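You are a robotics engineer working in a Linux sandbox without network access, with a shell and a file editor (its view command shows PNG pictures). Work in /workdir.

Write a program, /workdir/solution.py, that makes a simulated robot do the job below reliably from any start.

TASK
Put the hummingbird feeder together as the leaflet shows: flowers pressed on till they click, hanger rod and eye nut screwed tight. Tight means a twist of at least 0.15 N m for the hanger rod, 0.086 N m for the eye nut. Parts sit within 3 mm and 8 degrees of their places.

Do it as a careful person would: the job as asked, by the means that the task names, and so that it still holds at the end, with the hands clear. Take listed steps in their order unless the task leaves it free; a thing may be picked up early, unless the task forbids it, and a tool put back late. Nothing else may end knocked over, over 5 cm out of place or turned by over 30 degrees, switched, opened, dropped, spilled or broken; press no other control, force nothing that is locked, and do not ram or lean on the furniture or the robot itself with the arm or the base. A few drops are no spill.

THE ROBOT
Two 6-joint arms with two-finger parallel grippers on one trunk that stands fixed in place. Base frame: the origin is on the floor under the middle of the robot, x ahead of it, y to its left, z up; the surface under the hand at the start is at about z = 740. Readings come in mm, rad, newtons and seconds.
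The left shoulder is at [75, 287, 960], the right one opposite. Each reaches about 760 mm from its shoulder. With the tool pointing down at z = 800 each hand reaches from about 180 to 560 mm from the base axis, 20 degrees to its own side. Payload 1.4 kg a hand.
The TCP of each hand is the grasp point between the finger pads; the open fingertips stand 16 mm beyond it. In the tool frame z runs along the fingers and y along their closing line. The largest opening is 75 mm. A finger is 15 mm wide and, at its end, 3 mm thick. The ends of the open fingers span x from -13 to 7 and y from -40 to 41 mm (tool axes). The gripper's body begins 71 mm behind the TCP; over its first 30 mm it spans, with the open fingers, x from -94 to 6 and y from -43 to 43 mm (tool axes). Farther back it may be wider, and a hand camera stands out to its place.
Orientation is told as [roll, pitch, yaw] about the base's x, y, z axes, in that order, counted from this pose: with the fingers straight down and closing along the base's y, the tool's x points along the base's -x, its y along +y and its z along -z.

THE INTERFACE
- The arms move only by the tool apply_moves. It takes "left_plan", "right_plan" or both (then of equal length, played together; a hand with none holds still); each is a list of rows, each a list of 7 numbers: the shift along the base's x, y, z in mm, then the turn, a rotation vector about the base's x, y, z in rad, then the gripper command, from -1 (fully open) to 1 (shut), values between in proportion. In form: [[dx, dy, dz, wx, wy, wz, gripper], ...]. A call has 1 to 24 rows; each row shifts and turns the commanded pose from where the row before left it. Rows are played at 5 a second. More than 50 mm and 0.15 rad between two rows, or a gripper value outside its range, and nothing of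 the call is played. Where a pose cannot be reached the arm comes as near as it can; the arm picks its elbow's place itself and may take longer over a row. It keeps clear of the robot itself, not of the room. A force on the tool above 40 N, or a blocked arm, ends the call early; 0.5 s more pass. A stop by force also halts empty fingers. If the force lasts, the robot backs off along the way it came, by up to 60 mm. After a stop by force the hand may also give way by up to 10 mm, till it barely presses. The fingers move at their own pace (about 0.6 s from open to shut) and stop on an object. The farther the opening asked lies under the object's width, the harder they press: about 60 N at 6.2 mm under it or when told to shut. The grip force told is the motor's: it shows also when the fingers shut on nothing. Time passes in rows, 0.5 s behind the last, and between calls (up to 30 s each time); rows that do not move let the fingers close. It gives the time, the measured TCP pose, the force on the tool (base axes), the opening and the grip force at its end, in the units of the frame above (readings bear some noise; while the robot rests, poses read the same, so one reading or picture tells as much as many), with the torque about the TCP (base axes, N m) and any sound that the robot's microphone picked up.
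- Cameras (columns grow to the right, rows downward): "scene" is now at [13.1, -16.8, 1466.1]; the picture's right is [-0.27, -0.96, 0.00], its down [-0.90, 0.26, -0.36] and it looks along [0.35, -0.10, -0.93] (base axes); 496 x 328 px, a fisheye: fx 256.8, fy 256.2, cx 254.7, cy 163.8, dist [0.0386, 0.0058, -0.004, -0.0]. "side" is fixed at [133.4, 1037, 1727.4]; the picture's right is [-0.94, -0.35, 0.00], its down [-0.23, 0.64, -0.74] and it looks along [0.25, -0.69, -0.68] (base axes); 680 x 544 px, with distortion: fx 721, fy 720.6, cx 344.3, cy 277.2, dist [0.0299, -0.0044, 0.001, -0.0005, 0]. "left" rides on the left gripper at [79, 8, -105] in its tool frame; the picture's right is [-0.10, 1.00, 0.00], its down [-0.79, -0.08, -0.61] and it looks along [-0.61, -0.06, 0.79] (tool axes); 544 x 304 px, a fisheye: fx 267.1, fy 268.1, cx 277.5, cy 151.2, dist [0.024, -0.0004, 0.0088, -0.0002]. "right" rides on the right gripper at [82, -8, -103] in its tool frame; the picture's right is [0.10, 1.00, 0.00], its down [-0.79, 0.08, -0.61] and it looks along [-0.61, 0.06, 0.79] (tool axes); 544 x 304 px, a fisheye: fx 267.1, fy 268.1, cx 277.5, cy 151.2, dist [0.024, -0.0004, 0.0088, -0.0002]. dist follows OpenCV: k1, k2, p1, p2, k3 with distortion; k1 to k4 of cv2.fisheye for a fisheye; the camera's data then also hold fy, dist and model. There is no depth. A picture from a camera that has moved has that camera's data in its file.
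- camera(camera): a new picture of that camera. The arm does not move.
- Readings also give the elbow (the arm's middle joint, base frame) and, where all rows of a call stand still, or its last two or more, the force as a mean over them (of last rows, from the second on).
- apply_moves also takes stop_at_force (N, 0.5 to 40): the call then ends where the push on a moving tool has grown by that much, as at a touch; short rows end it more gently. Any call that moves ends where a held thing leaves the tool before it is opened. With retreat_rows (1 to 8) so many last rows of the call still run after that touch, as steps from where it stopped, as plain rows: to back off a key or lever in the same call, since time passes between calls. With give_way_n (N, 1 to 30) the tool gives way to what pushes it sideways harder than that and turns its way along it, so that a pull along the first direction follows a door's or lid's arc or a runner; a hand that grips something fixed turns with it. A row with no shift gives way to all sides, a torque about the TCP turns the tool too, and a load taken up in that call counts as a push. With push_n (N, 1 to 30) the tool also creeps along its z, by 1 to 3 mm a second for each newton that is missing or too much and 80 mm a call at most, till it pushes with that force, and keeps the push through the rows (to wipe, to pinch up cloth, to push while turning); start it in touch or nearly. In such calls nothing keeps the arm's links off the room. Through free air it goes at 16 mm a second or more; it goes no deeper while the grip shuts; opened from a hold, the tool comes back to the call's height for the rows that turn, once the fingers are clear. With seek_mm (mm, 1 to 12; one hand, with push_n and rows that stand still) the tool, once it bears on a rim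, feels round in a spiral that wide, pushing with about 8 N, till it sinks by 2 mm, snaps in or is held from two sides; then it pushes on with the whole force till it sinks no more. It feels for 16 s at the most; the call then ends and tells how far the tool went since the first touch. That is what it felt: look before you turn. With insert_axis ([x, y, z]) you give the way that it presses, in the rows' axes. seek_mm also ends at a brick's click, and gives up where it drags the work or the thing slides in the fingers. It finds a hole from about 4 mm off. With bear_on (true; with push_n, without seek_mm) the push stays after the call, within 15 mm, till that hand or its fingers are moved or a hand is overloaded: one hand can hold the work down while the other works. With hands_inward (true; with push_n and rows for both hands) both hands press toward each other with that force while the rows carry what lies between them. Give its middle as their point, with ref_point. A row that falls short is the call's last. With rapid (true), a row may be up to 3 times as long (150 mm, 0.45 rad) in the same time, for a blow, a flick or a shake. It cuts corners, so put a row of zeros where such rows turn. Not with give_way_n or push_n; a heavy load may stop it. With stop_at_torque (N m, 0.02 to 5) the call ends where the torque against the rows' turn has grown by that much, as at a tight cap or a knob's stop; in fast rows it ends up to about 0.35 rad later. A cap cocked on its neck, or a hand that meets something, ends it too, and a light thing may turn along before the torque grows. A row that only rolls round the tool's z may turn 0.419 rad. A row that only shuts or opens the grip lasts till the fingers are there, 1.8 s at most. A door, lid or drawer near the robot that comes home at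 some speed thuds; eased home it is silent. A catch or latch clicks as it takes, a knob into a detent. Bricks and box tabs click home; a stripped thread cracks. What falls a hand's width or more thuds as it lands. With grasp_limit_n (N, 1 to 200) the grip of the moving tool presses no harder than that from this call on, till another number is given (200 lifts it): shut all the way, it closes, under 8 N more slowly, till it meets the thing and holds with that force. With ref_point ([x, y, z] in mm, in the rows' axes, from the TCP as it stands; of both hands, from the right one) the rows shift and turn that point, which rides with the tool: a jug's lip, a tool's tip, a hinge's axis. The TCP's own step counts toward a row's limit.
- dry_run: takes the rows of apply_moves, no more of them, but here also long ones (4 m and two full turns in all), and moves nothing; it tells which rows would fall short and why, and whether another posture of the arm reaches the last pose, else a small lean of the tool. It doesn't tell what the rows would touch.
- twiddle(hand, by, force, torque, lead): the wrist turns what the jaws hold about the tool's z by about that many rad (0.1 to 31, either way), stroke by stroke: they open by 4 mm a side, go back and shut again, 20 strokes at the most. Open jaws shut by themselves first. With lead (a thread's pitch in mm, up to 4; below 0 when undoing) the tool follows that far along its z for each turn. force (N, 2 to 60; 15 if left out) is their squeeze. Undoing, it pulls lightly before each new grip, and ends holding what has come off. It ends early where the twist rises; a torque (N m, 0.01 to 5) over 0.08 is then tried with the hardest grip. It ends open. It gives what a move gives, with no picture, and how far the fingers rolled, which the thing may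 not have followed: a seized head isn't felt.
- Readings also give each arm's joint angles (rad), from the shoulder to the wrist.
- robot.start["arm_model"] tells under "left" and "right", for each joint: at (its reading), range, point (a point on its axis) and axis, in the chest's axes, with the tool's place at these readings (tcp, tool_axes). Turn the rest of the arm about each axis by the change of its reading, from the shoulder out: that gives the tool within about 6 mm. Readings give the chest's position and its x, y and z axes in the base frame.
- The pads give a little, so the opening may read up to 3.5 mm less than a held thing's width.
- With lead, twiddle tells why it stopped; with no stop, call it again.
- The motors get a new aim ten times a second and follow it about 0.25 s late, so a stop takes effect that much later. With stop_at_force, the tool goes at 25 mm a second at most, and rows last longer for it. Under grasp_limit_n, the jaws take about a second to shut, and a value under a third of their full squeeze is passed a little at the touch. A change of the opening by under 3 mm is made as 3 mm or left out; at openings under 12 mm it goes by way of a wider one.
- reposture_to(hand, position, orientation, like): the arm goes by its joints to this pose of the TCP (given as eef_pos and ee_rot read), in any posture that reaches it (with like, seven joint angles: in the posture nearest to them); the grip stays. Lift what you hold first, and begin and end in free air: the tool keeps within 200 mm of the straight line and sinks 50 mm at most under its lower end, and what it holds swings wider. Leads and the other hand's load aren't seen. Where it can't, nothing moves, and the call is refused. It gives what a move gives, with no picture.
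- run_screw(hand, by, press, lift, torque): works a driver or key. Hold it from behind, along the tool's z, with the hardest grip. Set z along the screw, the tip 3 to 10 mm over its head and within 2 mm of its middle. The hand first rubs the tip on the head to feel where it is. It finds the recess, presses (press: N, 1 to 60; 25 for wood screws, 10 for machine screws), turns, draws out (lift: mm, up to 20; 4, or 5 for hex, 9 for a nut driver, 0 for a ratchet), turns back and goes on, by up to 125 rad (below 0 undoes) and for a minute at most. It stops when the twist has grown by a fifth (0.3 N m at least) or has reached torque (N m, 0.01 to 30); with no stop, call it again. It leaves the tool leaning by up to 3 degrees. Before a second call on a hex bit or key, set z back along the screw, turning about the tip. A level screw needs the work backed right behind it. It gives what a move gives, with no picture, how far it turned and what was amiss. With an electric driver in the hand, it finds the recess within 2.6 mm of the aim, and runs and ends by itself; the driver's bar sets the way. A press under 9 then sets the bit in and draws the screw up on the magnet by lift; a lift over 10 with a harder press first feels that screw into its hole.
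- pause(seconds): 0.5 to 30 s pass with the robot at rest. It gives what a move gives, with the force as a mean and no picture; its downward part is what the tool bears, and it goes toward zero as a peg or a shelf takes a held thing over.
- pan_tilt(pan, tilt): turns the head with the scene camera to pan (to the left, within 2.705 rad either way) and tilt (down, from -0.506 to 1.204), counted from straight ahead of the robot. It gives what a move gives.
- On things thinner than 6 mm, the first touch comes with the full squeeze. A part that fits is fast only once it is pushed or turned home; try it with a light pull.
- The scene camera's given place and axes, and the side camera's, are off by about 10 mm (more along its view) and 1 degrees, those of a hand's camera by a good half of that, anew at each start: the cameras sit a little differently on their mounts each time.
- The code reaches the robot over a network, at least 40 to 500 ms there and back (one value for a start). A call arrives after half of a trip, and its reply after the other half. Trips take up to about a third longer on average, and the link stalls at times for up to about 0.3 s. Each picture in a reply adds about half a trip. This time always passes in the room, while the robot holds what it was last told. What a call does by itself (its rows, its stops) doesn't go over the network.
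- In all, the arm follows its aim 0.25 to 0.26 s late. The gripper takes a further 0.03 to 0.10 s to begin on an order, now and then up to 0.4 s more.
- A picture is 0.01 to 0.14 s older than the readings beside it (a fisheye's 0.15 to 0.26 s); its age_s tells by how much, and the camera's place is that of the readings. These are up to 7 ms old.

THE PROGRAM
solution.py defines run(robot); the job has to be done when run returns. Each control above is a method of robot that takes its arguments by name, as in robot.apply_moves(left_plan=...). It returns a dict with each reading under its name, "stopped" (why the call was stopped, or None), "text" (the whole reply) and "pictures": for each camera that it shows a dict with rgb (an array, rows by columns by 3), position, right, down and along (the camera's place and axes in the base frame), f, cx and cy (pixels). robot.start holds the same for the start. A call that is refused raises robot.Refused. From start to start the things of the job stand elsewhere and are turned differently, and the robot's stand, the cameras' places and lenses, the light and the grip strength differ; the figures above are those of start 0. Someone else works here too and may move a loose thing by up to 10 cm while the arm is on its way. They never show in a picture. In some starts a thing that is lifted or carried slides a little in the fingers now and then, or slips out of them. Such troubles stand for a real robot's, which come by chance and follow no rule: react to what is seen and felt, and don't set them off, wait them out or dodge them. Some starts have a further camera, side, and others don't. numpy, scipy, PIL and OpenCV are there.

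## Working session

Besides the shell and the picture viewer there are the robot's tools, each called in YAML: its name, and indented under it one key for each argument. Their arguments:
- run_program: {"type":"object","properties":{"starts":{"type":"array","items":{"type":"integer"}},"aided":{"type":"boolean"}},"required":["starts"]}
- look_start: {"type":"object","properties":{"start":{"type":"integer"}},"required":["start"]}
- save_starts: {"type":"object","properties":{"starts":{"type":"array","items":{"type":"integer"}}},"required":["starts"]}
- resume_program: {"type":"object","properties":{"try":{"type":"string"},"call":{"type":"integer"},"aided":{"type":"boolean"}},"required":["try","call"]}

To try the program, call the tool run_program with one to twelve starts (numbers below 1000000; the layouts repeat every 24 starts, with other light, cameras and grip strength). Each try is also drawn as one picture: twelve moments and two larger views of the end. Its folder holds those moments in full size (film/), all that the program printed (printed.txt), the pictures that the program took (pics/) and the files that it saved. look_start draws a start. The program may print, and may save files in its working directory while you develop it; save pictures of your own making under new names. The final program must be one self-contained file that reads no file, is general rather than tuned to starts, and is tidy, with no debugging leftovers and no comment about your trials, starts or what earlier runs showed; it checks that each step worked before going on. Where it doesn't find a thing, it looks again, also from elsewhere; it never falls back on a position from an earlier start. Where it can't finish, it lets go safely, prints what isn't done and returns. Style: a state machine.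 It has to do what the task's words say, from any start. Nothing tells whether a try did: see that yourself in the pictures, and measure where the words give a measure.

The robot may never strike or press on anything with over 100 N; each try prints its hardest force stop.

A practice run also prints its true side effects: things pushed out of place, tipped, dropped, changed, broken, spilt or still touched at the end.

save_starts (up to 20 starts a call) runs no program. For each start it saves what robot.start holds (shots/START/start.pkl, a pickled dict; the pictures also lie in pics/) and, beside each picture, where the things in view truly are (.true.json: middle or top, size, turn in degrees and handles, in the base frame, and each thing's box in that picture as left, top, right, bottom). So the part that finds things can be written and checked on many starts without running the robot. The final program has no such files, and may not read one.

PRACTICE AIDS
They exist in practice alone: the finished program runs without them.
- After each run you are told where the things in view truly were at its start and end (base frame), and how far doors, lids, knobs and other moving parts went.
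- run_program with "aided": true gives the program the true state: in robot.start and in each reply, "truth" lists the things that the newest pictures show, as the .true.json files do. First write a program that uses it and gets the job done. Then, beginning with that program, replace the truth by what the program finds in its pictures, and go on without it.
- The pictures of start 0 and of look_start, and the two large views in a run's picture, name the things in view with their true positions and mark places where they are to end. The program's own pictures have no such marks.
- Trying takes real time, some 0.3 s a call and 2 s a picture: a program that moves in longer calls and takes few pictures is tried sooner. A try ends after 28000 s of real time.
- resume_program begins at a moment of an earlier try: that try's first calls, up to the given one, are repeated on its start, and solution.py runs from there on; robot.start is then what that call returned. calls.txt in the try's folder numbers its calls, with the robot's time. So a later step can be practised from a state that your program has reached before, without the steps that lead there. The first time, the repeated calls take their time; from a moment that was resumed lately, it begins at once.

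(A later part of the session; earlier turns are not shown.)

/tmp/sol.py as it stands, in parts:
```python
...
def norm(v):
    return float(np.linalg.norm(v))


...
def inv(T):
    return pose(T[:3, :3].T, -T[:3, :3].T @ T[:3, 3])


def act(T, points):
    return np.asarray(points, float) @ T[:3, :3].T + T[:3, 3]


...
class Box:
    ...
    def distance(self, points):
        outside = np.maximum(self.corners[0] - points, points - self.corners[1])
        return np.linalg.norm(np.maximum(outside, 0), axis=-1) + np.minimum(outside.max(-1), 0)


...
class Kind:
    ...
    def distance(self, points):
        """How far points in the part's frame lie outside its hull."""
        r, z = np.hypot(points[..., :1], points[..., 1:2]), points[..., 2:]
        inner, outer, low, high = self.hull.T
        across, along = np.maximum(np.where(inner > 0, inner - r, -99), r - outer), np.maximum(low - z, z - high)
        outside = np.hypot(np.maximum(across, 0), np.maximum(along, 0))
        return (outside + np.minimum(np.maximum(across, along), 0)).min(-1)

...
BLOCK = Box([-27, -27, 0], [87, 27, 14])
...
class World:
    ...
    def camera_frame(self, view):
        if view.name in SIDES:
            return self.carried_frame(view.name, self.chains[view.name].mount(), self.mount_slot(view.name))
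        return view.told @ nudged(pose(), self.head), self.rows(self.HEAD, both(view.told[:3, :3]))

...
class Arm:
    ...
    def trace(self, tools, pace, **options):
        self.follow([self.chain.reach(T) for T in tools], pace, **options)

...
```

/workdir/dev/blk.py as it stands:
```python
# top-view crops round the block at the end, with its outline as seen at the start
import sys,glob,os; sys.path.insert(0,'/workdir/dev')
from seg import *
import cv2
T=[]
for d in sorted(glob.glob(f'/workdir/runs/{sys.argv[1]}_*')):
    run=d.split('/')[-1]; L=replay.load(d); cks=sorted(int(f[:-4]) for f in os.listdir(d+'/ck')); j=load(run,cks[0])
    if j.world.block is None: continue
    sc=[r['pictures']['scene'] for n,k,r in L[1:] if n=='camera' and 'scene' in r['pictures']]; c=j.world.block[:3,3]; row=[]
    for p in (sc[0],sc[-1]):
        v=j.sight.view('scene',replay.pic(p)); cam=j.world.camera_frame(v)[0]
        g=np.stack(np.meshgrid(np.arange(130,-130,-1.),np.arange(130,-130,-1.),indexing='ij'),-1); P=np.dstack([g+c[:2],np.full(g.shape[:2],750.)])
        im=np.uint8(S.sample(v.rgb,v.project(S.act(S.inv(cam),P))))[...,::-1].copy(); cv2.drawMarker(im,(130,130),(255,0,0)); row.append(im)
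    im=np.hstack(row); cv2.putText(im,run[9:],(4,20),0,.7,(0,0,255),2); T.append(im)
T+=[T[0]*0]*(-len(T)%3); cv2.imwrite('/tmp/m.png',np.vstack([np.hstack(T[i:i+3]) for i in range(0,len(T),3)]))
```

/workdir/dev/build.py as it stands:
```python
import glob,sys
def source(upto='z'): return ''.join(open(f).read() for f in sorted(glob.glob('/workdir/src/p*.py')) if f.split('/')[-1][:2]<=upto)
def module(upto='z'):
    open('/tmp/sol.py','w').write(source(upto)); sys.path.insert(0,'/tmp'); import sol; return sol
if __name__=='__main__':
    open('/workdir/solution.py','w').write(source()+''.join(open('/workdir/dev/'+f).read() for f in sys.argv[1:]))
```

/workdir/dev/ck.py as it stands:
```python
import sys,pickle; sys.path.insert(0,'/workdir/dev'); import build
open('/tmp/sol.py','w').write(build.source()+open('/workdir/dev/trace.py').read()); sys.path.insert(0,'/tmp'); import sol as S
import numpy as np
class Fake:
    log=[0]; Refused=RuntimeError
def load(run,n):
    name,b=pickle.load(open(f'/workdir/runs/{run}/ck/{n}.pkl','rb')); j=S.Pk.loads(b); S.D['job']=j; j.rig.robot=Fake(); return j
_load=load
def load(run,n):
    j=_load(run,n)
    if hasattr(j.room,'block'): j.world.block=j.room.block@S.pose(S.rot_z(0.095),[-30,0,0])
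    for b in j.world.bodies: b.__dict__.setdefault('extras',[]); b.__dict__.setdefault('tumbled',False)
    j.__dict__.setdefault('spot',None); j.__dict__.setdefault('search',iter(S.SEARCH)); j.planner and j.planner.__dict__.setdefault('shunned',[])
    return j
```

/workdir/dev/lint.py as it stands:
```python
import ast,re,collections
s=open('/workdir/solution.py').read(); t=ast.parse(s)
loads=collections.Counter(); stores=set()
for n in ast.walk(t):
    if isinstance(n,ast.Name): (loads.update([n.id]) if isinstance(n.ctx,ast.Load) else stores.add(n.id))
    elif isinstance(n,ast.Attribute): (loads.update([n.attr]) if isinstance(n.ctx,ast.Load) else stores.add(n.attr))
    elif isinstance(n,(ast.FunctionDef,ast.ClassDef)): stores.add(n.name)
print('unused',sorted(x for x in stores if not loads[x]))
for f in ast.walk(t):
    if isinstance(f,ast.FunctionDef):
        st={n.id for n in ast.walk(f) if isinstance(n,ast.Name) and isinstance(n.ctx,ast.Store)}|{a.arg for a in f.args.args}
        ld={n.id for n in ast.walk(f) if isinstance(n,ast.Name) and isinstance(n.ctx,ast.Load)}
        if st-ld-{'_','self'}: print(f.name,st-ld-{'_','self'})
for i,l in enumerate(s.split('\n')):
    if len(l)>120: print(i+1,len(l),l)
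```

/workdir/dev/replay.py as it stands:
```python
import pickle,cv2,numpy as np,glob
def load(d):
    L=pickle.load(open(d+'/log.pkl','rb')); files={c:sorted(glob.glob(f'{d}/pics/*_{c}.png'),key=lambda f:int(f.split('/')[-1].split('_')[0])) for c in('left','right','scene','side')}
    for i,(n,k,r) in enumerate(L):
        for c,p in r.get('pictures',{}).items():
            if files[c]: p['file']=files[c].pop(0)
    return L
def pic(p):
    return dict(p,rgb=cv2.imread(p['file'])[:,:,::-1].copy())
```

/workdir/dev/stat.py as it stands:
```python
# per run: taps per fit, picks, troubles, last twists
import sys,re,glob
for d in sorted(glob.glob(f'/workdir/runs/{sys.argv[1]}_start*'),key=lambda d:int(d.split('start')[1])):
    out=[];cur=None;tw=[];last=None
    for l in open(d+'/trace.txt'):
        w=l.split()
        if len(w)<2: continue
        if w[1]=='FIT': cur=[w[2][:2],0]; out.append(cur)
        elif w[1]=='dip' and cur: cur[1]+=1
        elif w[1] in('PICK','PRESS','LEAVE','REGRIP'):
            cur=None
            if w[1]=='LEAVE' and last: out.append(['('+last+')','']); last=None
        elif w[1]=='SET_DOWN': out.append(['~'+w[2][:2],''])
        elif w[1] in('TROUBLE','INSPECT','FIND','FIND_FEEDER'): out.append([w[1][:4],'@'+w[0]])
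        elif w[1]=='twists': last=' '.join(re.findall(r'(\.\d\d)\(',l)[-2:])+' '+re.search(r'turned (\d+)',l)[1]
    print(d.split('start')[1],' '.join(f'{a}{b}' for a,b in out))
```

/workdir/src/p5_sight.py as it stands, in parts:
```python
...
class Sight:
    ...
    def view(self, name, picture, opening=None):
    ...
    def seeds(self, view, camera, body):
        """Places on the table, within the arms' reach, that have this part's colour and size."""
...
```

```bash
cd /workdir && cat dev/again.py; for a in "041_start345 601 626" "041_start297 608 632" "041_start321 579 602"; do timeout 170 python dev/again.py $a 2>&1 | grep -v "glide\|settled" | cut -c1-120 | head -14; done
```

```text
# re-runs the program from a checkpoint on the logged replies (tolerant of differing call counts); prints its trace
import sys,os; sys.path.insert(0,'/workdir/dev')
from ovl import *
import replay
class End(Exception): pass
class Again:
    Refused=RuntimeError
    def __init__(s,run,n,last): s.L=replay.load('/workdir/runs/'+run); s.i=n; s.last=last; s.grip=None
    log=property(lambda s:range(s.i+1))
    def slim(s,r): return r
    def step(s):
        s.i+=1
        if s.i>s.last: raise End
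        return s.L[s.i][2]
    def camera(s,camera):
        j=S.D['job']
        while s.L[s.i+1][0]!='camera':
            j.rig.reading=r=s.step()
            for x in S.SIDES: j.world.follow(x,S.joints_read(x,r))
        r=s.step(); return dict(r,pictures={k:replay.pic(p) for k,p in r['pictures'].items()})
    def move(s,**kw):
        j=S.D['job']; nxt=s.L[s.i+1]
        if 'grasp_limit_n' in kw:
            while 'grasp_limit_n' not in s.L[s.i+1][1]: s.step()
        elif nxt[0]=='camera' or 'grasp_limit_n' in nxt[1]: return j.rig.reading
        return s.step()
    apply_moves=reposture_to=pan_tilt=move
def again(run,n,last,state=None,prep=None):
    os.makedirs('/tmp/ag',exist_ok=True); os.chdir('/tmp/ag')
    name=pickle.load(open(f'/workdir/runs/{run}/ck/{n}.pkl','rb'))[0]; j=load(run,n); j.rig.robot=Again(run,n,last); S.D['out'].clear()
    if prep: prep(j)
    j.survey=getattr(j,state or name)
    try: j.run()
    except End: pass
    return j
if __name__=='__main__':
    again(sys.argv[1],int(sys.argv[2]),int(sys.argv[3])); print('\n'.join(S.D['out']))
Traceback (most recent call last):
  File "/workdir/dev/again.py", line 37, in <module>
    again(sys.argv[1],int(sys.argv[2]),int(sys.argv[3])); print('\n'.join(S.D['out']))
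    ~~~~~^^^^^^^^^^^^^^^^^^^^^^^^^^^^^^^^^^^^^^^^^^^^^^^
  File "/workdir/dev/again.py", line 30, in again
    name=pickle.load(open(f'/workdir/runs/{run}/ck/{n}.pkl','rb'))[0]; j=load(run,n); j.rig.robot=Again(run,n,last); S.D
                     ~~~~^^^^^^^^^^^^^^^^^^^^^^^^^^^^^^^^^^^^^^^^
FileNotFoundError: [Errno 2] No such file or directory: '/workdir/runs/041_start345/ck/601.pkl'
Traceback (most recent call last):
  File "/workdir/dev/again.py", line 37, in <module>
    again(sys.argv[1],int(sys.argv[2]),int(sys.argv[3])); print('\n'.join(S.D['out']))
    ~~~~~^^^^^^^^^^^^^^^^^^^^^^^^^^^^^^^^^^^^^^^^^^^^^^^
  File "/workdir/dev/again.py", line 30, in again
    name=pickle.load(open(f'/workdir/runs/{run}/ck/{n}.pkl','rb'))[0]; j=load(run,n); j.rig.robot=Again(run,n,last); S.D
                     ~~~~^^^^^^^^^^^^^^^^^^^^^^^^^^^^^^^^^^^^^^^^
FileNotFoundError: [Errno 2] No such file or directory: '/workdir/runs/041_start297/ck/608.pkl'
Traceback (most recent call last):
  File "/workdir/dev/again.py", line 37, in <module>
    again(sys.argv[1],int(sys.argv[2]),int(sys.argv[3])); print('\n'.join(S.D['out']))
    ~~~~~^^^^^^^^^^^^^^^^^^^^^^^^^^^^^^^^^^^^^^^^^^^^^^^
  File "/workdir/dev/again.py", line 30, in again
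    name=pickle.load(open(f'/workdir/runs/{run}/ck/{n}.pkl','rb'))[0]; j=load(run,n); j.rig.robot=Again(run,n,last); S.D
                     ~~~~^^^^^^^^^^^^^^^^^^^^^^^^^^^^^^^^^^^^^^^^
FileNotFoundError: [Errno 2] No such file or directory: '/workdir/runs/041_start321/ck/579.pkl'
```

```bash
cd /workdir && for a in "345 601 626" "297 608 632" "321 579 602"; do set -- $a; awk -v a=$2 -v b=$3 '$1>=a && $1<=b' runs/041_start$1/trace.txt | grep -v settled | cut -c1-120 | head -20; done
```

```text
 601   glide [-0.1  0.1  7.1]  [2.9, -0.2, -2.2]
 601 INSPECT nut t=1198 
 604   look left 0.5s nut:0.27/135/2.3 +1   
 604 TOW nut t=1203 left rest 1 hold [-0.4  1.9 32.6] lean 0.60 cant 0.32 cost 0.0 [array([ 0.,  0., -0.]), array([-80. 
 606   look left 0.0s nut:0.69/183/1.7 +1   
 609   look left 0.1s nut:0.68/205/0.6 +1   
 610   glide [-4.2  0.6 -3.3]  [-8.5, 0.0, 0.7]
 611   look left 0.0s nut:0.72/173/0.5 +1   
 614   dip  [-4.5, -0.6, 4.1]
 615   glide [0.3 0.6 0.6]  [-1.42, -0.04, 4.3]
 618   glide [-7.6 -1.7  1. ]  [6.8, 0.0, 1.0]
 619   glide [-1.8 -1.4  1.2]  [4.5, 0.4, 1.6]
 620   glide [ 3.7 -0.6  8.5]  [-0.2, 0.1, -2.6]
 620 INSPECT nut t=1239 
 622   look left 0.3s nut:0.16/129/2.1 +1   
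 622 PICK nut t=1242 left rest 0 hold [ 0.  0. 33.] lean 0.92 cant 0.00 cost 3.8 
 624   look left 0.0s nut:0.85/172/2.2 +1   
 608   glide [-2.1  0.3 -1.2]  [0.6, 0.6, -2.6]
 608 INSPECT nut t=1212 
 611   look left 0.4s nut:0.23/128/1.8 +1   
 611 TOW nut t=1217 left rest 1 hold [-0.2  1.9 32.6] lean 0.60 cant 0.17 cost 0.0 [array([ 0.,  0., -0.]), array([-79.9
 613   look left 0.0s nut:0.73/195/2.3 +1   
 616   look left 0.0s nut:0.75/209/0.9 +1   
 617   glide [-1.8 -1.6 -1.3]  [-8.1, -0.3, 2.5]
 618   look left 0.0s nut:0.63/183/1.2 +1   
 620   dip  [-6.9, -0.4, 4.1]
 621   glide [ 0.4 -0.1  0.9]  [-5.54, 0.61, 4.57]
 624   glide [-7.  -1.1  1. ]  [5.2, 1.6, -0.1]
 625   glide [-1.3 -0.8  1.5]  [5.2, 0.3, 1.3]
 626   glide [0.3 0.4 5.2]  [-0.3, 0.5, -2.1]
 626 INSPECT nut t=1252 
 628   look left 0.9s nut:0.15/132/1.0 +1   
 628 PICK nut t=1255 left rest 0 hold [ 0.  0. 33.] lean 0.92 cant 0.00 cost 3.6 
 630   look left 0.0s nut:0.81/173/2.3 +1   
 579   glide [ 1.5 -0.4  8.1]  [1.5, -0.1, -2.4]
 579 INSPECT nut t=1178 
 582   look left 0.4s nut:0.23/128/1.1 +1   
 582 TOW nut t=1183 left rest 1 hold [-0.5  1.9 32.6] lean 0.60 cant 0.32 cost 0.0 [array([ 0.,  0., -0.]), array([-79.9
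 584   look left 0.0s nut:0.72/181/1.7 +1   
 587   look left 0.0s nut:0.76/195/1.2 +1   
 588   glide [-3.3 -0.3 -2.9]  [-6.2, -0.3, 2.0]
 589   look left 0.0s nut:0.65/158/0.6 +1   
 591   dip  [-1.9, -0.5, 2.7]
 592   glide [ 0.4 -0.1  0.6]  [-1.93, 0.06, 4.07]
 595   glide [-5.2 -1.1  1.1]  [5.7, -0.1, 0.7]
 596   glide [0.1 0.3 6. ]  [0.0, 0.3, -2.4]
 596 INSPECT nut t=1216 
 598   look left 0.5s nut:0.23/128/3.3 +1   
 598 PICK nut t=1220 left rest 0 hold [ 0.  0. 33.] lean 0.92 cant 0.00 cost 4.0 
 600   look left 0.1s nut:0.83/166/2.3 +1   
```

```bash
cd /workdir && cat > /tmp/h.py <<'E'
import sys,glob,re,os; sys.path.insert(0,'/workdir/dev')
from ck import *
import replay
for d in sorted(glob.glob('/workdir/runs/03[489]_*')+glob.glob('/workdir/runs/041*')):
    run=d.split('/')[-1]
    if int(run.split('start')[1])%24 not in (9,11): continue
    tr=open(d+'/trace.txt').read(); L=None; out=[]
    for n in re.findall(r'INSPECT nut.*\n *(\d+) +look',tr):
        n=int(n)
        if not os.path.exists(f'{d}/ck/{n}.pkl'): continue
        j=load(run,n); b=j.world.bodies[11]
        if b.lost: continue
        L=L or replay.load(d); (c,p),=L[n][2]['pictures'].items(); v=j.sight.view(c,replay.pic(p),j.arms[c].opening); cam=j.world.camera_frame(v)[0]
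        m=S.act(b.T,b.kind.middle)[:2]
        out.append([int(S.BLOCK.distance(S.act(S.inv(j.world.block),np.r_[s,747.]))) for s in j.sight.seeds(v,cam,b) if S.norm(s-m)<30])
    print(run,out)
E
timeout 550 python /tmp/h.py
```

```text
034_start273 [[31], [55]]
034_start275 [[43], [259]]
038_start297 [[33], [33], [82]]
038_start299 [[46], [54]]
039_start297 [[24], [28]]
039_start321 []
041_start297 [[36], [75]]
041_start321 [[30], [78]]
041_start323 [[44], [57]]
041_start345 [[34], [80]]
041_start347 [[40], [115]]
041_start369 []
```

```bash
cd /workdir && cp -r src bak/src_042 && python dev/build.py && python dev/lint.py; python dev/build.py trace.py; ls runs/041_start369/ck | sort -n | tr '\n' ' '; timeout 300 python dev/again.py 041_start369 139 150 2>&1 | cut -c1-150 | tail -12;  timeout 200 python dev/again.py 041_start369 $(ls runs/041_start369/ck | sort -n | awk -F. '$1<90{a=$1}END{print a}') 96 2>&1 | cut -c1-150 | tail -12
```

```text
unused ['_', '__init__']
31.pkl 45.pkl 52.pkl 71.pkl 79.pkl 91.pkl 95.pkl 109.pkl 119.pkl 122.pkl 139.pkl 158.pkl 161.pkl 166.pkl 169.pkl 172.pkl 176.pkl 180.pkl 183.pkl 187.pkl 190.pkl 193.pkl 197.pkl 200.pkl 203.pkl 208.pkl 211.pkl 214.pkl 218.pkl 221.pkl 224.pkl 228.pkl 231.pkl 234.pkl 239.pkl 242.pkl 245.pkl 249.pkl 252.pkl 255.pkl 259.pkl 262.pkl 265.pkl 270.pkl 273.pkl 276.pkl  139 FIT cove t=261 
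 141   look right 0.1s cove:0.90/41/0.3 ring:0.84/177/1.9 dish:0.80/77/0.7 +3  inhand [ 7.4  0.2 29.5] [  30.3  -10.  -999.5] 
 144   look right 0.1s ring:0.01/110/1.0X cove:0.62/51/0.2 +1  inhand [ 7.4  0.2 29.5] [  31.2  -10.1 -999.5] rel -1.44 -3.42 h 65.55 tilt 23 30
 145   glide [ 1.4  2.5 22.1] rel -2.11 -3.41 h 65.29 tilt 24 32 [-0.2, 1.1, -1.1]
 151 TROUBLE End()
  85   look left 0.1s ring:0.79/276/0.8 +3   
  86   glide [-2.3 -0.1 -1.9]  [0.1, 0.4, 1.6]
  87   look left 0.1s ring:0.76/239/1.0 +2   
  88   settled [-0.8 -0.4  0.1  1.2  4.9 -1.9] 
  89   fingers 0.0 5.9 33.5 
  91 TROUBLE Trouble('stopped in row 9 (left hand): the held thing left the tool; the commanded pose is now the measured one')
  91 RECOVER ring t=167 
  93   fingers 21.3 20.9 0.1 
  94   glide [ 0.8 -0.6  2.9]  [0.5, -0.1, -2.1]
  95   look left 0.3s  +4   
  95 PICK ring t=173 left rest None hold [-35.3  85.3  15.4] lean 0.00 cant 0.00 cost 0.0 
  97 TROUBLE End()
```

run_program:
  starts: [369,327,329,330,331,332,334,335,336,337,339,340]

```text
start 369: the program ran to its end; ended at 1707 s after 833 calls; force stops 0; side effects: none; picture: runs/042_start369/film.png
truly, at the start (base frame, mm): nectar dish middle [539.0, 43.0, 776.0], turned -92.0 degrees; perch ring middle [518.0, 237.0, 750.0], turned -89.0 degrees; feeder cover middle [495.0, -143.0, 752.0], turned -99.0 degrees; rain guard middle [431.0, 480.0, 757.0], turned -36.0 degrees; ant moat middle [338.0, -287.0, 752.0], turned -31.0 degrees; feeding flower middle [292.0, -187.0, 749.0], turned 75.0 degrees; feeding flower middle [336.0, 6.0, 749.0], turned -144.0 degrees; feeding flower middle [660.0, -73.0, 749.0], turned -110.0 degrees; feeding flower middle [655.0, -259.0, 749.0], turned -50.0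 degrees; feeding flower middle [477.0, -315.0, 749.0], turned 160.0 degrees; hanger rod middle [698.0, 384.0, 797.0], turned -79.0 degrees; eye nut middle [750.0, 310.0, 748.0], turned 155.0 degrees
truly, at the end (base frame, mm): nectar dish middle [305.0, 3.0, 776.0], turned 161.0 degrees; perch ring middle [307.0, 3.0, 774.0], turned 162.0 degrees; feeder cover middle [305.0, 3.0, 788.0], turned -154.0 degrees; rain guard middle [306.0, 3.0, 853.0], turned 147.0 degrees; ant moat middle [305.0, 3.0, 881.0], turned -30.0 degrees; feeding flower middle [344.0, -17.0, 794.0], turned -66.0 degrees; feeding flower middle [337.0, 34.0, 794.0], turned 132.0 degrees; feeding flower middle [262.0, -3.0, 794.0], turned 150.0 degrees; feeding flower middle [297.0, -40.0, 794.0], turned -58.0 degrees; feeding flower middle [286.0, 43.0, 794.0], turned 165.0 degrees; hanger rod middle [305.0, 3.0, 852.0], turned -125.0 degrees; eye nut middle [305.0, 3.0, 918.0], turned 171.0 degrees
The feeder is put together.
real 2397s cpu 47s

start 327: the program ran to its end; ended at 1825 s after 813 calls; force stops 0; side effects: none; picture: runs/042_start327/film.png
truly, at the start (base frame, mm): nectar dish middle [428.0, -42.0, 776.0], turned -180.0 degrees; perch ring middle [509.0, 174.0, 750.0], turned -88.0 degrees; feeder cover middle [708.0, -436.0, 752.0], turned -13.0 degrees; rain guard middle [390.0, 384.0, 757.0], turned 175.0 degrees; ant moat middle [433.0, -172.0, 752.0], turned 40.0 degrees; feeding flower middle [453.0, -304.0, 749.0], turned -114.0 degrees; feeding flower middle [542.0, -113.0, 749.0], turned -9.0 degrees; feeding flower middle [355.0, -374.0, 749.0], turned 161.0 degrees; feeding flower middle [550.0, -9.0, 749.0], turned -157.0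 degrees; feeding flower middle [549.0, -247.0, 749.0], turned -139.0 degrees; hanger rod middle [726.0, 281.0, 797.0], turned -83.0 degrees; eye nut middle [636.0, 389.0, 748.0], turned -60.0 degrees
truly, at the end (base frame, mm): nectar dish middle [305.0, -14.0, 776.0], turned 101.0 degrees; perch ring middle [306.0, -14.0, 774.0], turned 119.0 degrees; feeder cover middle [305.0, -14.0, 788.0], turned -30.0 degrees; rain guard middle [305.0, -14.0, 853.0], turned -36.0 degrees; ant moat middle [305.0, -14.0, 881.0], turned 5.0 degrees; feeding flower middle [300.0, 30.0, 794.0], turned -116.0 degrees; feeding flower middle [345.0, 4.0, 794.0], turned -4.0 degrees; feeding flower middle [283.0, -52.0, 794.0], turned 140.0 degrees; feeding flower middle [334.0, -47.0, 794.0], turned -147.0 degrees; feeding flower middle [262.0, -5.0, 794.0], turned 180.0 degrees; hanger rod middle [305.0, -14.0, 852.0], turned -129.0 degrees; eye nut middle [305.0, -14.0, 918.0], turned 159.0 degrees
Trouble: the cover is not to be seen where it should be.
The feeder is put together.
real 2480s cpu 46s

start 329: the program ran to its end; ended at 1718 s after 773 calls; force stops 0; side effects: none; picture: runs/042_start329/film.png
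truly, at the start (base frame, mm): nectar dish middle [494.0, 109.0, 776.0], turned 88.0 degrees; perch ring middle [469.0, 332.0, 750.0], turned -112.0 degrees; feeder cover middle [440.0, -118.0, 752.0], turned -98.0 degrees; rain guard middle [392.0, 588.0, 757.0], turned 0.0 degrees; ant moat middle [511.0, -288.0, 752.0], turned 109.0 degrees; feeding flower middle [310.0, -319.0, 749.0], turned -150.0 degrees; feeding flower middle [620.0, 0.0, 749.0], turned 6.0 degrees; feeding flower middle [605.0, -106.0, 749.0], turned 113.0 degrees; feeding flower middle [314.0, -196.0, 749.0], turned -144.0 degrees; feeding flower middle [419.0, -309.0, 749.0], turned -24.0 degrees; hanger rod middle [708.0, 414.0, 797.0], turned -50.0 degrees; eye nut middle [638.0, 140.0, 748.0], turned 89.0 degrees
truly, at the end (base frame, mm): nectar dish middle [298.0, 39.0, 776.0], turned -8.0 degrees; perch ring middle [299.0, 39.0, 774.0], turned 133.0 degrees; feeder cover middle [298.0, 39.0, 788.0], turned -144.0 degrees; rain guard middle [297.0, 39.0, 853.0], turned -144.0 degrees; ant moat middle [298.0, 40.0, 881.0], turned 54.0 degrees; feeding flower middle [256.0, 25.0, 794.0], turned 144.0 degrees; feeding flower middle [323.0, 75.0, 794.0], turned -64.0 degrees; feeding flower middle [271.0, 75.0, 794.0], turned 108.0 degrees; feeding flower middle [339.0, 26.0, 794.0], turned 104.0 degrees; feeding flower middle [298.0, -5.0, 794.0], turned -21.0 degrees; hanger rod middle [298.0, 39.0, 852.0], turned -76.0 degrees; eye nut middle [298.0, 39.0, 918.0], turned -176.0 degrees
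The feeder is put together.
real 2425s cpu 45s

start 330: the program ran to its end; ended at 1784 s after 847 calls; force stops 0; side effects: none; picture: runs/042_start330/film.png
truly, at the start (base frame, mm): nectar dish middle [503.0, 57.0, 776.0], turned -86.0 degrees; perch ring middle [414.0, 283.0, 750.0], turned 166.0 degrees; feeder cover middle [418.0, -119.0, 752.0], turned -73.0 degrees; rain guard middle [597.0, 529.0, 757.0], turned -97.0 degrees; ant moat middle [773.0, -252.0, 752.0], turned 119.0 degrees; feeding flower middle [699.0, -391.0, 749.0], turned 147.0 degrees; feeding flower middle [415.0, -284.0, 749.0], turned -19.0 degrees; feeding flower middle [588.0, -128.0, 749.0], turned -132.0 degrees; feeding flower middle [528.0, -280.0, 749.0], turned 175.0 degrees; feeding flower middle [559.0, -362.0, 749.0], turned 91.0 degrees; hanger rod middle [697.0, 402.0, 797.0], turned -92.0 degrees; eye nut middle [579.0, 246.0, 748.0], turned 45.0 degrees
truly, at the end (base frame, mm): nectar dish middle [298.0, 54.0, 776.0], turned 166.0 degrees; perch ring middle [298.0, 54.0, 774.0], turned 45.0 degrees; feeder cover middle [297.0, 54.0, 788.0], turned -136.0 degrees; rain guard middle [297.0, 54.0, 853.0], turned 152.0 degrees; ant moat middle [298.0, 53.0, 881.0], turned 79.0 degrees; feeding flower middle [257.0, 35.0, 794.0], turned 89.0 degrees; feeding flower middle [340.0, 46.0, 794.0], turned -107.0 degrees; feeding flower middle [303.0, 11.0, 794.0], turned -146.0 degrees; feeding flower middle [318.0, 93.0, 794.0], turned 146.0 degrees; feeding flower middle [266.0, 86.0, 794.0], turned 110.0 degrees; hanger rod middle [298.0, 54.0, 852.0], turned -134.0 degrees; eye nut middle [298.0, 54.0, 918.0], turned -167.0 degrees
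Trouble: the flower can't be fitted as it is held.
The feeder is put together.
real 2442s cpu 46s

start 331: the program ran to its end; ended at 1610 s after 753 calls; force stops 0; side effects: none; picture: runs/042_start331/film.png
truly, at the start (base frame, mm): nectar dish middle [418.0, -261.0, 776.0], turned -134.0 degrees; perch ring middle [543.0, -103.0, 750.0], turned -133.0 degrees; feeder cover middle [288.0, -362.0, 752.0], turned 51.0 degrees; rain guard middle [617.0, 110.0, 757.0], turned -50.0 degrees; ant moat middle [144.0, -607.0, 752.0], turned -116.0 degrees; feeding flower middle [224.0, -464.0, 749.0], turned -130.0 degrees; feeding flower middle [433.0, -420.0, 749.0], turned 116.0 degrees; feeding flower middle [244.0, -518.0, 749.0], turned 129.0 degrees; feeding flower middle [59.0, -636.0, 749.0], turned -28.0 degrees; feeding flower middle [427.0, -672.0, 749.0], turned -170.0 degrees; hanger rod middle [772.0, -153.0, 797.0], turned -118.0 degrees; eye nut middle [567.0, -324.0, 748.0], turned -126.0 degrees
truly, at the end (base frame, mm): nectar dish middle [341.0, 2.0, 776.0], turned -132.0 degrees; perch ring middle [340.0, 2.0, 774.0], turned -120.0 degrees; feeder cover middle [340.0, 3.0, 788.0], turned 72.0 degrees; rain guard middle [340.0, 2.0, 853.0], turned 144.0 degrees; ant moat middle [341.0, 2.0, 881.0], turned 13.0 degrees; feeding flower middle [314.0, 38.0, 794.0], turned -10.0 degrees; feeding flower middle [366.0, 38.0, 794.0], turned 98.0 degrees; feeding flower middle [299.0, -11.0, 794.0], turned 114.0 degrees; feeding flower middle [382.0, -11.0, 794.0], turned 129.0 degrees; feeding flower middle [341.0, -41.0, 794.0], turned 153.0 degrees; hanger rod middle [341.0, 2.0, 852.0], turned -56.0 degrees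; eye nut middle [341.0, 2.0, 918.0], turned -79.0 degrees
Trouble: stopped in row 8 (right hand): the held thing left the tool; the commanded pose is now the measured one.
Trouble: stopped in row 8 (right hand): the held thing left the tool; the commanded pose is now the measured one.
The feeder is put together.
real 2302s cpu 45s

start 332: the program ran to its end; ended at 1598 s after 813 calls; force stops 0; side effects: none; picture: runs/042_start332/film.png
truly, at the start (base frame, mm): nectar dish middle [573.0, -4.0, 776.0], turned -105.0 degrees; perch ring middle [504.0, 201.0, 750.0], turned -88.0 degrees; feeder cover middle [495.0, -199.0, 752.0], turned -101.0 degrees; rain guard middle [495.0, 417.0, 757.0], turned 25.0 degrees; ant moat middle [513.0, -379.0, 752.0], turned 130.0 degrees; feeding flower middle [646.0, -154.0, 749.0], turned -64.0 degrees; feeding flower middle [306.0, -225.0, 749.0], turned -68.0 degrees; feeding flower middle [530.0, -453.0, 749.0], turned 119.0 degrees; feeding flower middle [622.0, -430.0, 749.0], turned 165.0 degrees; feeding flower middle [346.0, 13.0, 749.0], turned 88.0 degrees; hanger rod middle [644.0, 415.0, 797.0], turned -84.0 degrees; eye nut middle [321.0, 150.0, 748.0], turned 19.0 degrees
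truly, at the end (base frame, mm): nectar dish middle [302.0, -3.0, 776.0], turned -178.0 degrees; perch ring middle [302.0, -4.0, 774.0], turned 146.0 degrees; feeder cover middle [301.0, -3.0, 788.0], turned -158.0 degrees; rain guard middle [301.0, -3.0, 853.0], turned -145.0 degrees; ant moat middle [302.0, -3.0, 881.0], turned 152.0 degrees; feeding flower middle [285.0, 38.0, 794.0], turned -123.0 degrees; feeding flower middle [339.0, -26.0, 794.0], turned 161.0 degrees; feeding flower middle [257.0, -6.0, 794.0], turned 3.0 degrees; feeding flower middle [291.0, -46.0, 794.0], turned 171.0 degrees; feeding flower middle [335.0, 25.0, 794.0], turned -75.0 degrees; hanger rod middle [302.0, -3.0, 852.0], turned -136.0 degrees; eye nut middle [302.0, -3.0, 918.0], turned -67.0 degrees
Trouble: the flower can't be fitted as it is held.
The feeder is put together.
real 2308s cpu 47s

start 334: the program ran to its end; ended at 1542 s after 776 calls; force stops 0; side effects: none; picture: runs/042_start334/film.png
truly, at the start (base frame, mm): nectar dish middle [481.0, -128.0, 776.0], turned -176.0 degrees; perch ring middle [481.0, 185.0, 750.0], turned -82.0 degrees; feeder cover middle [502.0, -504.0, 752.0], turned -163.0 degrees; rain guard middle [561.0, 421.0, 757.0], turned -156.0 degrees; ant moat middle [419.0, -346.0, 752.0], turned -45.0 degrees; feeding flower middle [351.0, -158.0, 749.0], turned -23.0 degrees; feeding flower middle [559.0, -260.0, 749.0], turned 162.0 degrees; feeding flower middle [597.0, -113.0, 749.0], turned 37.0 degrees; feeding flower middle [247.0, -368.0, 749.0], turned 73.0 degrees; feeding flower middle [548.0, -324.0, 749.0], turned 105.0 degrees; hanger rod middle [680.0, 212.0, 797.0], turned -93.0 degrees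; eye nut middle [457.0, 21.0, 748.0], turned 137.0 degrees
truly, at the end (base frame, mm): nectar dish middle [293.0, 82.0, 776.0], turned 129.0 degrees; perch ring middle [294.0, 82.0, 774.0], turned 174.0 degrees; feeder cover middle [292.0, 82.0, 788.0], turned -119.0 degrees; rain guard middle [293.0, 82.0, 853.0], turned 170.0 degrees; ant moat middle [293.0, 82.0, 881.0], turned -118.0 degrees; feeding flower middle [301.0, 125.0, 794.0], turned -60.0 degrees; feeding flower middle [260.0, 52.0, 794.0], turned 178.0 degrees; feeding flower middle [254.0, 103.0, 794.0], turned -25.0 degrees; feeding flower middle [311.0, 42.0, 794.0], turned 155.0 degrees; feeding flower middle [336.0, 87.0, 794.0], turned 84.0 degrees; hanger rod middle [293.0, 82.0, 852.0], turned -121.0 degrees; eye nut middle [293.0, 82.0, 918.0], turned 175.0 degrees
The feeder is put together.
real 2288s cpu 44s

start 335: the program ran to its end; ended at 1585 s after 751 calls; force stops 0; side effects: none; picture: runs/042_start335/film.png
truly, at the start (base frame, mm): nectar dish middle [349.0, 83.0, 776.0], turned -18.0 degrees; perch ring middle [469.0, 319.0, 750.0], turned -68.0 degrees; feeder cover middle [294.0, -291.0, 752.0], turned -176.0 degrees; rain guard middle [462.0, 553.0, 757.0], turned 162.0 degrees; ant moat middle [517.0, 35.0, 752.0], turned -89.0 degrees; feeding flower middle [406.0, -101.0, 749.0], turned 84.0 degrees; feeding flower middle [571.0, -75.0, 749.0], turned 111.0 degrees; feeding flower middle [534.0, 137.0, 749.0], turned 175.0 degrees; feeding flower middle [467.0, -209.0, 749.0], turned -17.0 degrees; feeding flower middle [647.0, -118.0, 749.0], turned -40.0 degrees; hanger rod middle [715.0, 427.0, 797.0], turned -63.0 degrees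; eye nut middle [675.0, 540.0, 748.0], turned -61.0 degrees
truly, at the end (base frame, mm): nectar dish middle [305.0, 28.0, 776.0], turned -123.0 degrees; perch ring middle [306.0, 30.0, 774.0], turned 146.0 degrees; feeder cover middle [305.0, 28.0, 788.0], turned 137.0 degrees; rain guard middle [305.0, 29.0, 853.0], turned 59.0 degrees; ant moat middle [305.0, 29.0, 881.0], turned -42.0 degrees; feeding flower middle [344.0, 10.0, 794.0], turned -61.0 degrees; feeding flower middle [261.0, 20.0, 794.0], turned 12.0 degrees; feeding flower middle [335.0, 61.0, 794.0], turned 80.0 degrees; feeding flower middle [283.0, 67.0, 794.0], turned -24.0 degrees; feeding flower middle [299.0, -15.0, 794.0], turned -70.0 degrees; hanger rod middle [305.0, 28.0, 852.0], turned -111.0 degrees; eye nut middle [305.0, 28.0, 918.0], turned -175.0 degrees
The feeder is put together.
real 2278s cpu 43s

start 336: the program ran to its end; ended at 1482 s after 744 calls; force stops 0; side effects: none; picture: runs/042_start336/film.png
truly, at the start (base frame, mm): nectar dish middle [528.0, -49.0, 776.0], turned -84.0 degrees; perch ring middle [460.0, 187.0, 750.0], turned -101.0 degrees; feeder cover middle [519.0, -503.0, 752.0], turned 17.0 degrees; rain guard middle [398.0, 409.0, 757.0], turned 158.0 degrees; ant moat middle [481.0, -171.0, 752.0], turned 84.0 degrees; feeding flower middle [400.0, -182.0, 749.0], turned 77.0 degrees; feeding flower middle [460.0, -284.0, 749.0], turned 69.0 degrees; feeding flower middle [537.0, -340.0, 749.0], turned -39.0 degrees; feeding flower middle [379.0, -302.0, 749.0], turned 66.0 degrees; feeding flower middle [697.0, -261.0, 749.0], turned 22.0 degrees; hanger rod middle [659.0, 346.0, 797.0], turned -86.0 degrees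; eye nut middle [539.0, 400.0, 748.0], turned 129.0 degrees
truly, at the end (base frame, mm): nectar dish middle [305.0, -3.0, 776.0], turned -125.0 degrees; perch ring middle [306.0, -3.0, 774.0], turned 172.0 degrees; feeder cover middle [304.0, -3.0, 788.0], turned -48.0 degrees; rain guard middle [305.0, -3.0, 853.0], turned 103.0 degrees; ant moat middle [305.0, -4.0, 881.0], turned 92.0 degrees; feeding flower middle [322.0, -43.0, 794.0], turned 79.0 degrees; feeding flower middle [313.0, 40.0, 794.0], turned 57.0 degrees; feeding flower middle [266.0, 19.0, 794.0], turned -84.0 degrees; feeding flower middle [348.0, 2.0, 794.0], turned 8.0 degrees; feeding flower middle [271.0, -32.0, 794.0], turned -32.0 degrees; hanger rod middle [305.0, -3.0, 852.0], turned -115.0 degrees; eye nut middle [305.0, -3.0, 918.0], turned -170.0 degrees
The feeder is put together.
real 2195s cpu 42s

start 337: the program ran to its end; ended at 1745 s after 846 calls; force stops 0; side effects: none; picture: runs/042_start337/film.png
truly, at the start (base frame, mm): nectar dish middle [487.0, 57.0, 776.0], turned -96.0 degrees; perch ring middle [435.0, 281.0, 750.0], turned -110.0 degrees; feeder cover middle [301.0, 2.0, 752.0], turned 68.0 degrees; rain guard middle [389.0, 542.0, 757.0], turned 70.0 degrees; ant moat middle [665.0, 32.0, 752.0], turned 4.0 degrees; feeding flower middle [686.0, -98.0, 749.0], turned -149.0 degrees; feeding flower middle [563.0, -468.0, 749.0], turned -2.0 degrees; feeding flower middle [406.0, -196.0, 749.0], turned 28.0 degrees; feeding flower middle [568.0, -247.0, 749.0], turned 92.0 degrees; feeding flower middle [482.0, -131.0, 749.0], turned -115.0 degrees; hanger rod middle [606.0, 478.0, 797.0], turned -87.0 degrees; eye nut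 middle [652.0, 269.0, 748.0], turned 70.0 degrees
truly, at the end (base frame, mm): nectar dish middle [307.0, 3.0, 776.0], turned 156.0 degrees; perch ring middle [307.0, 4.0, 774.0], turned 129.0 degrees; feeder cover middle [306.0, 4.0, 788.0], turned -14.0 degrees; rain guard middle [307.0, 4.0, 853.0], turned -138.0 degrees; ant moat middle [307.0, 3.0, 881.0], turned 7.0 degrees; feeding flower middle [289.0, 44.0, 794.0], turned -162.0 degrees; feeding flower middle [262.0, 0.0, 794.0], turned -19.0 degrees; feeding flower middle [296.0, -39.0, 794.0], turned -1.0 degrees; feeding flower middle [339.0, 32.0, 794.0], turned 133.0 degrees; feeding flower middle [343.0, -19.0, 794.0], turned 121.0 degrees; hanger rod middle [307.0, 3.0, 852.0], turned -132.0 degrees; eye nut middle [307.0, 3.0, 918.0], turned -77.0 degrees
Trouble: the fingers have not closed on the flower.
The feeder is put together.
real 2435s cpu 48s

start 339: the program ran to its end; ended at 1800 s after 767 calls; force stops 0; side effects: none; picture: runs/042_start339/film.png
truly, at the start (base frame, mm): nectar dish middle [435.0, -14.0, 776.0], turned 147.0 degrees; perch ring middle [457.0, 215.0, 750.0], turned -90.0 degrees; feeder cover middle [483.0, -263.0, 752.0], turned -159.0 degrees; rain guard middle [411.0, 457.0, 757.0], turned 66.0 degrees; ant moat middle [660.0, -163.0, 752.0], turned -50.0 degrees; feeding flower middle [366.0, -414.0, 749.0], turned 44.0 degrees; feeding flower middle [659.0, -296.0, 749.0], turned 67.0 degrees; feeding flower middle [678.0, -49.0, 749.0], turned 177.0 degrees; feeding flower middle [568.0, -398.0, 749.0], turned -103.0 degrees; feeding flower middle [304.0, -238.0, 749.0], turned 169.0 degrees; hanger rod middle [652.0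, 367.0, 797.0], turned -60.0 degrees; eye nut middle [646.0, 53.0, 748.0], turned -70.0 degrees
truly, at the end (base frame, mm): nectar dish middle [299.0, 9.0, 776.0], turned 88.0 degrees; perch ring middle [299.0, 10.0, 774.0], turned 167.0 degrees; feeder cover middle [299.0, 10.0, 788.0], turned 174.0 degrees; rain guard middle [298.0, 9.0, 853.0], turned -93.0 degrees; ant moat middle [299.0, 9.0, 881.0], turned -84.0 degrees; feeding flower middle [303.0, 53.0, 794.0], turned 61.0 degrees; feeding flower middle [258.0, 27.0, 794.0], turned 14.0 degrees; feeding flower middle [342.0, 19.0, 794.0], turned 82.0 degrees; feeding flower middle [269.0, -23.0, 794.0], turned -34.0 degrees; feeding flower middle [321.0, -28.0, 794.0], turned -176.0 degrees; hanger rod middle [299.0, 9.0, 852.0], turned -96.0 degrees; eye nut middle [299.0, 9.0, 918.0], turned -62.0 degrees
The feeder is put together.
real 2515s cpu 43s

start 340: the program ran to its end; ended at 1497 s after 758 calls; force stops 0; side effects: none; picture: runs/042_start340/film.png
truly, at the start (base frame, mm): nectar dish middle [426.0, -44.0, 776.0], turned -91.0 degrees; perch ring middle [369.0, 199.0, 750.0], turned -176.0 degrees; feeder cover middle [500.0, -243.0, 752.0], turned -2.0 degrees; rain guard middle [345.0, 438.0, 757.0], turned -6.0 degrees; ant moat middle [392.0, -449.0, 752.0], turned -11.0 degrees; feeding flower middle [541.0, -107.0, 749.0], turned -51.0 degrees; feeding flower middle [345.0, -237.0, 749.0], turned 157.0 degrees; feeding flower middle [619.0, -37.0, 749.0], turned 176.0 degrees; feeding flower middle [629.0, -92.0, 749.0], turned -1.0 degrees; feeding flower middle [421.0, -354.0, 749.0], turned -5.0 degrees; hanger rod middle [568.0, 225.0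, 797.0], turned -65.0 degrees; eye nut middle [603.0, 393.0, 748.0], turned -64.0 degrees; drilled block middle [580.0, 198.0, 746.0], turned -65.0 degrees
truly, at the end (base frame, mm): nectar dish middle [296.0, 3.0, 776.0], turned -152.0 degrees; perch ring middle [296.0, 4.0, 774.0], turned 112.0 degrees; feeder cover middle [295.0, 3.0, 788.0], turned -38.0 degrees; rain guard middle [296.0, 3.0, 853.0], turned -122.0 degrees; ant moat middle [296.0, 3.0, 881.0], turned -27.0 degrees; feeding flower middle [338.0, 15.0, 794.0], turned -20.0 degrees; feeding flower middle [320.0, -34.0, 794.0], turned 158.0 degrees; feeding flower middle [297.0, 47.0, 794.0], turned 142.0 degrees; feeding flower middle [254.0, 18.0, 794.0], turned -120.0 degrees; feeding flower middle [268.0, -32.0, 794.0], turned -33.0 degrees; hanger rod middle [296.0, 3.0, 852.0], turned 176.0 degrees; eye nut middle [296.0, 3.0, 918.0], turned 6.0 degrees
The feeder is put together.
real 2210s cpu 42s
```

```bash
cd /workdir; python dev/idle.py | grep ^042; grep -n "stopped\|reposture" runs/042_start331/calls.txt | head -0; python - <<'E'
import pickle
log=pickle.load(open('runs/042_start331/log.pkl','rb'))
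for n,(name,kw,r) in enumerate(log):
    if r['stopped']:
        k=next(i for i in range(n,len(log)) if log[i][1].get('hand')=='left' or 'left_plan' in log[i][1]); print('stop',n,'next left-arm call',k,log[k][0])
E
python dev/stat.py 042 | cut -c1-200; cat dev/tight.py; python dev/tight.py 042; python dev/tight.py 041;  python dev/blk.py 042
```

```text
stop 68 next left-arm call 482 reposture_to
stop 331 next left-arm call 482 reposture_to
327 ~di ri1 INSP@81 TROU@88 FIND@92 INSP@95 INSP@117 ~co co1 ~fl fl1 fl1 fl1 fl1 fl1 INSP@370 ~ro ro1 (.30 .32 38) gu1 mo1 ~nu nu1 (.27 .23 39)
329 ~di ri1 co1 fl1 ~fl fl1 ~fl fl1 fl1 fl1 INSP@310 ~ro ro1 (.33 .30 38) gu1 mo1 ~nu ~nu nu1 (.21 .25 38)
330 ~di ri1 co1 ~fl fl1 fl1 fl1 fl0 TROU@249 ~fl fl1 ~fl fl1 INSP@347 ~ro ro1 (.32 .36 39) ~gu gu1 ~mo mo1 ~nu ~nu nu1 (.22 .24 38)
331 ~di ri0 TROU@69 ri1 co1 fl1 fl1 fl1 fl1 fl1 INSP@286 ~ro TROU@332 ro1 (.29 .29 38) ~gu gu1 mo1 ~nu nu1 (.18 .29 38)
332 ~fl ~di ri1 co1 fl1 fl1 ~fl fl0 TROU@240 ~fl fl1 fl1 ~fl fl1 ~ro ro1 (.31 .32 38) gu1 mo1 ~nu ~nu nu1 (.23 .22 38)
334 ~di ri1 co1 fl1 ~fl fl1 fl1 fl1 fl1 INSP@316 ~ro ro1 (.31 .30 38) gu1 mo1 ~nu ~nu nu1 (.21 .24 38)
335 ~di ri1 co1 fl1 fl1 fl1 ~fl fl1 ~fl fl1 INSP@313 ~ro ro1 (.30 .33 38) gu1 mo1 ~nu nu1 (.25 .27 38)
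336 ~di ri1 co1 fl1 fl1 fl1 fl1 ~fl fl1 ~ro ro1 (.14 .33 39) gu1 mo1 ~nu ~nu nu1 (.31 .28 38)
337 ~co ~di ri1 co1 fl1 fl1 fl1 INSP@222 ~fl fl1 TROU@296 ~fl fl1 ~ro ro1 (.28 .32 39) gu1 ~mo mo1 ~nu ~nu nu1 (.22 .27 38)
339 ~di ri1 co1 fl1 INSP@138 ~fl fl1 fl1 ~fl fl1 fl1 ~ro ro1 (.30 .33 38) gu1 ~mo mo1 ~nu nu1 (.22 .25 38)
340 ~di ri1 co1 fl1 fl1 ~fl fl1 ~fl fl1 fl1 ro1 (.28 .36 39) gu1 mo1 ~nu ~nu nu1 (.28 .24 38)
369 ~fl ~di ri1 co1 fl1 fl1 fl1 INSP@226 ~fl fl1 ~fl fl1 INSP@351 ~ro ro1 (.30 .31 38) gu1 mo1 INSP@609 INSP@633 ~nu nu1 (.20 .30 38)
import sys,re,glob,numpy as np
for d in sorted(glob.glob(f'/workdir/runs/{sys.argv[1]}_start*'),key=lambda d:int(d.split('start')[1])):
    cur=[];out=[]
    for l in open(d+'/trace.txt'):
        w=l.split()
        if len(w)>1 and w[1]=='twists': cur+= [(float(a),float(b)) for a,b in re.findall(r'(-?\d\.\d\d)\((-?\d+)\)',l)]
        if len(w)>1 and w[1]=='LEAVE' and cur:
            c=np.array(cur); k=np.argmax(c[:,0]>0.16); run=c[4:k-1,0]
            out.append(f"{w[2]} run {np.median(run):.2f} max {run.max():.2f} | "+' '.join(f'{a:.2f}({b:.0f})' for a,b in c[k:][-6:])+f' n={len(c)-k}'); cur=[]
    print(d.split('start')[1],*out,sep='\n   ')
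327
   rod run 0.05 max 0.11 | 0.22(9) 0.27(18) 0.30(19) 0.32(19) n=4
   nut run 0.04 max 0.09 | 0.18(11) 0.27(13) 0.23(13) n=3
329
   rod run 0.07 max 0.11 | 0.22(8) 0.33(16) 0.30(16) n=3
   nut run 0.05 max 0.10 | 0.20(8) 0.21(11) 0.25(12) n=3
330
   rod run 0.05 max 0.09 | 0.23(9) 0.27(17) 0.32(19) 0.36(17) n=4
   nut run 0.05 max 0.09 | 0.22(8) 0.24(10) n=2
331
   rod run 0.07 max 0.12 | 0.18(9) 0.29(15) 0.29(17) n=3
   nut run 0.06 max 0.10 | 0.19(9) 0.25(12) 0.18(13) 0.29(13) n=4
332
   rod run 0.06 max 0.10 | 0.20(9) 0.31(17) 0.32(17) n=3
   nut run 0.05 max 0.11 | 0.23(7) 0.22(10) n=2
334
   rod run 0.06 max 0.10 | 0.19(9) 0.31(18) 0.30(17) n=3
   nut run 0.05 max 0.09 | 0.18(7) 0.19(10) 0.21(14) 0.24(13) n=4
335
   rod run 0.06 max 0.11 | 0.19(9) 0.30(18) 0.33(17) n=3
   nut run 0.05 max 0.09 | 0.19(8) 0.25(11) 0.27(11) n=3
336
   rod run 0.07 max 0.10 | 0.23(8) 0.30(15) 0.14(17) 0.33(16) n=4
   nut run 0.06 max 0.12 | 0.20(7) 0.31(12) 0.28(12) n=3
337
   rod run 0.05 max 0.10 | 0.19(10) 0.25(16) 0.28(19) 0.32(19) n=4
   nut run 0.06 max 0.09 | 0.20(9) 0.22(12) 0.27(12) n=3
339
   rod run 0.06 max 0.12 | 0.20(8) 0.22(16) 0.30(19) 0.33(18) n=4
   nut run 0.04 max 0.10 | 0.22(7) 0.25(12) n=2
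340
   rod run 0.07 max 0.11 | 0.25(9) 0.18(17) 0.28(18) 0.36(18) n=4
   nut run 0.04 max 0.09 | 0.18(7) 0.20(12) 0.28(14) 0.24(12) n=4
369
   rod run 0.06 max 0.09 | 0.20(9) 0.30(17) 0.31(17) n=3
   nut run 0.05 max 0.10 | 0.24(9) 0.19(11) 0.20(13) 0.30(15) n=4
297
   rod run 0.07 max 0.11 | 0.23(9) 0.28(15) 0.36(17) n=3
   nut run 0.06 max 0.10 | 0.20(9) 0.19(13) 0.22(14) 0.26(13) n=4
321
   rod run 0.06 max 0.09 | 0.21(9) 0.34(17) 0.33(17) n=3
   nut run 0.06 max 0.11 | 0.20(7) 0.22(11) 0.27(12) n=3
322
   rod run 0.07 max 0.12 | 0.24(9) 0.19(17) 0.27(17) 0.37(20) 0.36(19) n=5
   nut run 0.05 max 0.09 | 0.17(9) 0.27(12) 0.26(12) n=3
323
   rod run 0.05 max 0.09 | 0.17(8) 0.30(18) 0.28(16) n=3
   nut run 0.05 max 0.10 | 0.21(7) 0.24(10) n=2
324
   rod run 0.05 max 0.10 | 0.24(9) 0.36(17) 0.36(17) n=3
   nut run 0.04 max 0.10 | 0.18(6) 0.16(12) 0.16(8) 0.14(5) 0.22(9) 0.26(13) n=6
325
   rod run 0.08 max 0.12 | 0.27(8) 0.32(18) 0.35(16) n=3
   nut run 0.06 max 0.11 | 0.24(8) 0.22(10) n=2
326
   rod run 0.06 max 0.11 | 0.20(8) 0.32(18) 0.33(17) n=3
   nut run 0.06 max 0.10 | 0.23(9) 0.25(10) n=2
328
   rod run 0.06 max 0.10 | 0.21(8) 0.31(17) 0.34(17) n=3
   nut run 0.05 max 0.10 | 0.23(7) 0.14(9) 0.19(10) 0.23(11) n=4
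333
   rod run 0.06 max 0.12 | 0.21(8) 0.26(19) 0.33(19) 0.37(19) n=4
   nut run 0.05 max 0.11 | 0.24(8) 0.20(9) 0.26(12) n=3
345
   rod run 0.06 max 0.12 | 0.24(8) 0.34(16) 0.34(17) n=3
   nut run 0.06 max 0.10 | 0.20(8) 0.24(14) 0.21(12) n=3
347
   rod run 0.05 max 0.12 | 0.21(7) 0.40(21) 0.14(19) 0.16(18) 0.34(18) n=5
   nut run 0.05 max 0.09 | 0.19(11) 0.20(13) 0.18(12) 0.27(16) 0.30(15) n=5
369
```

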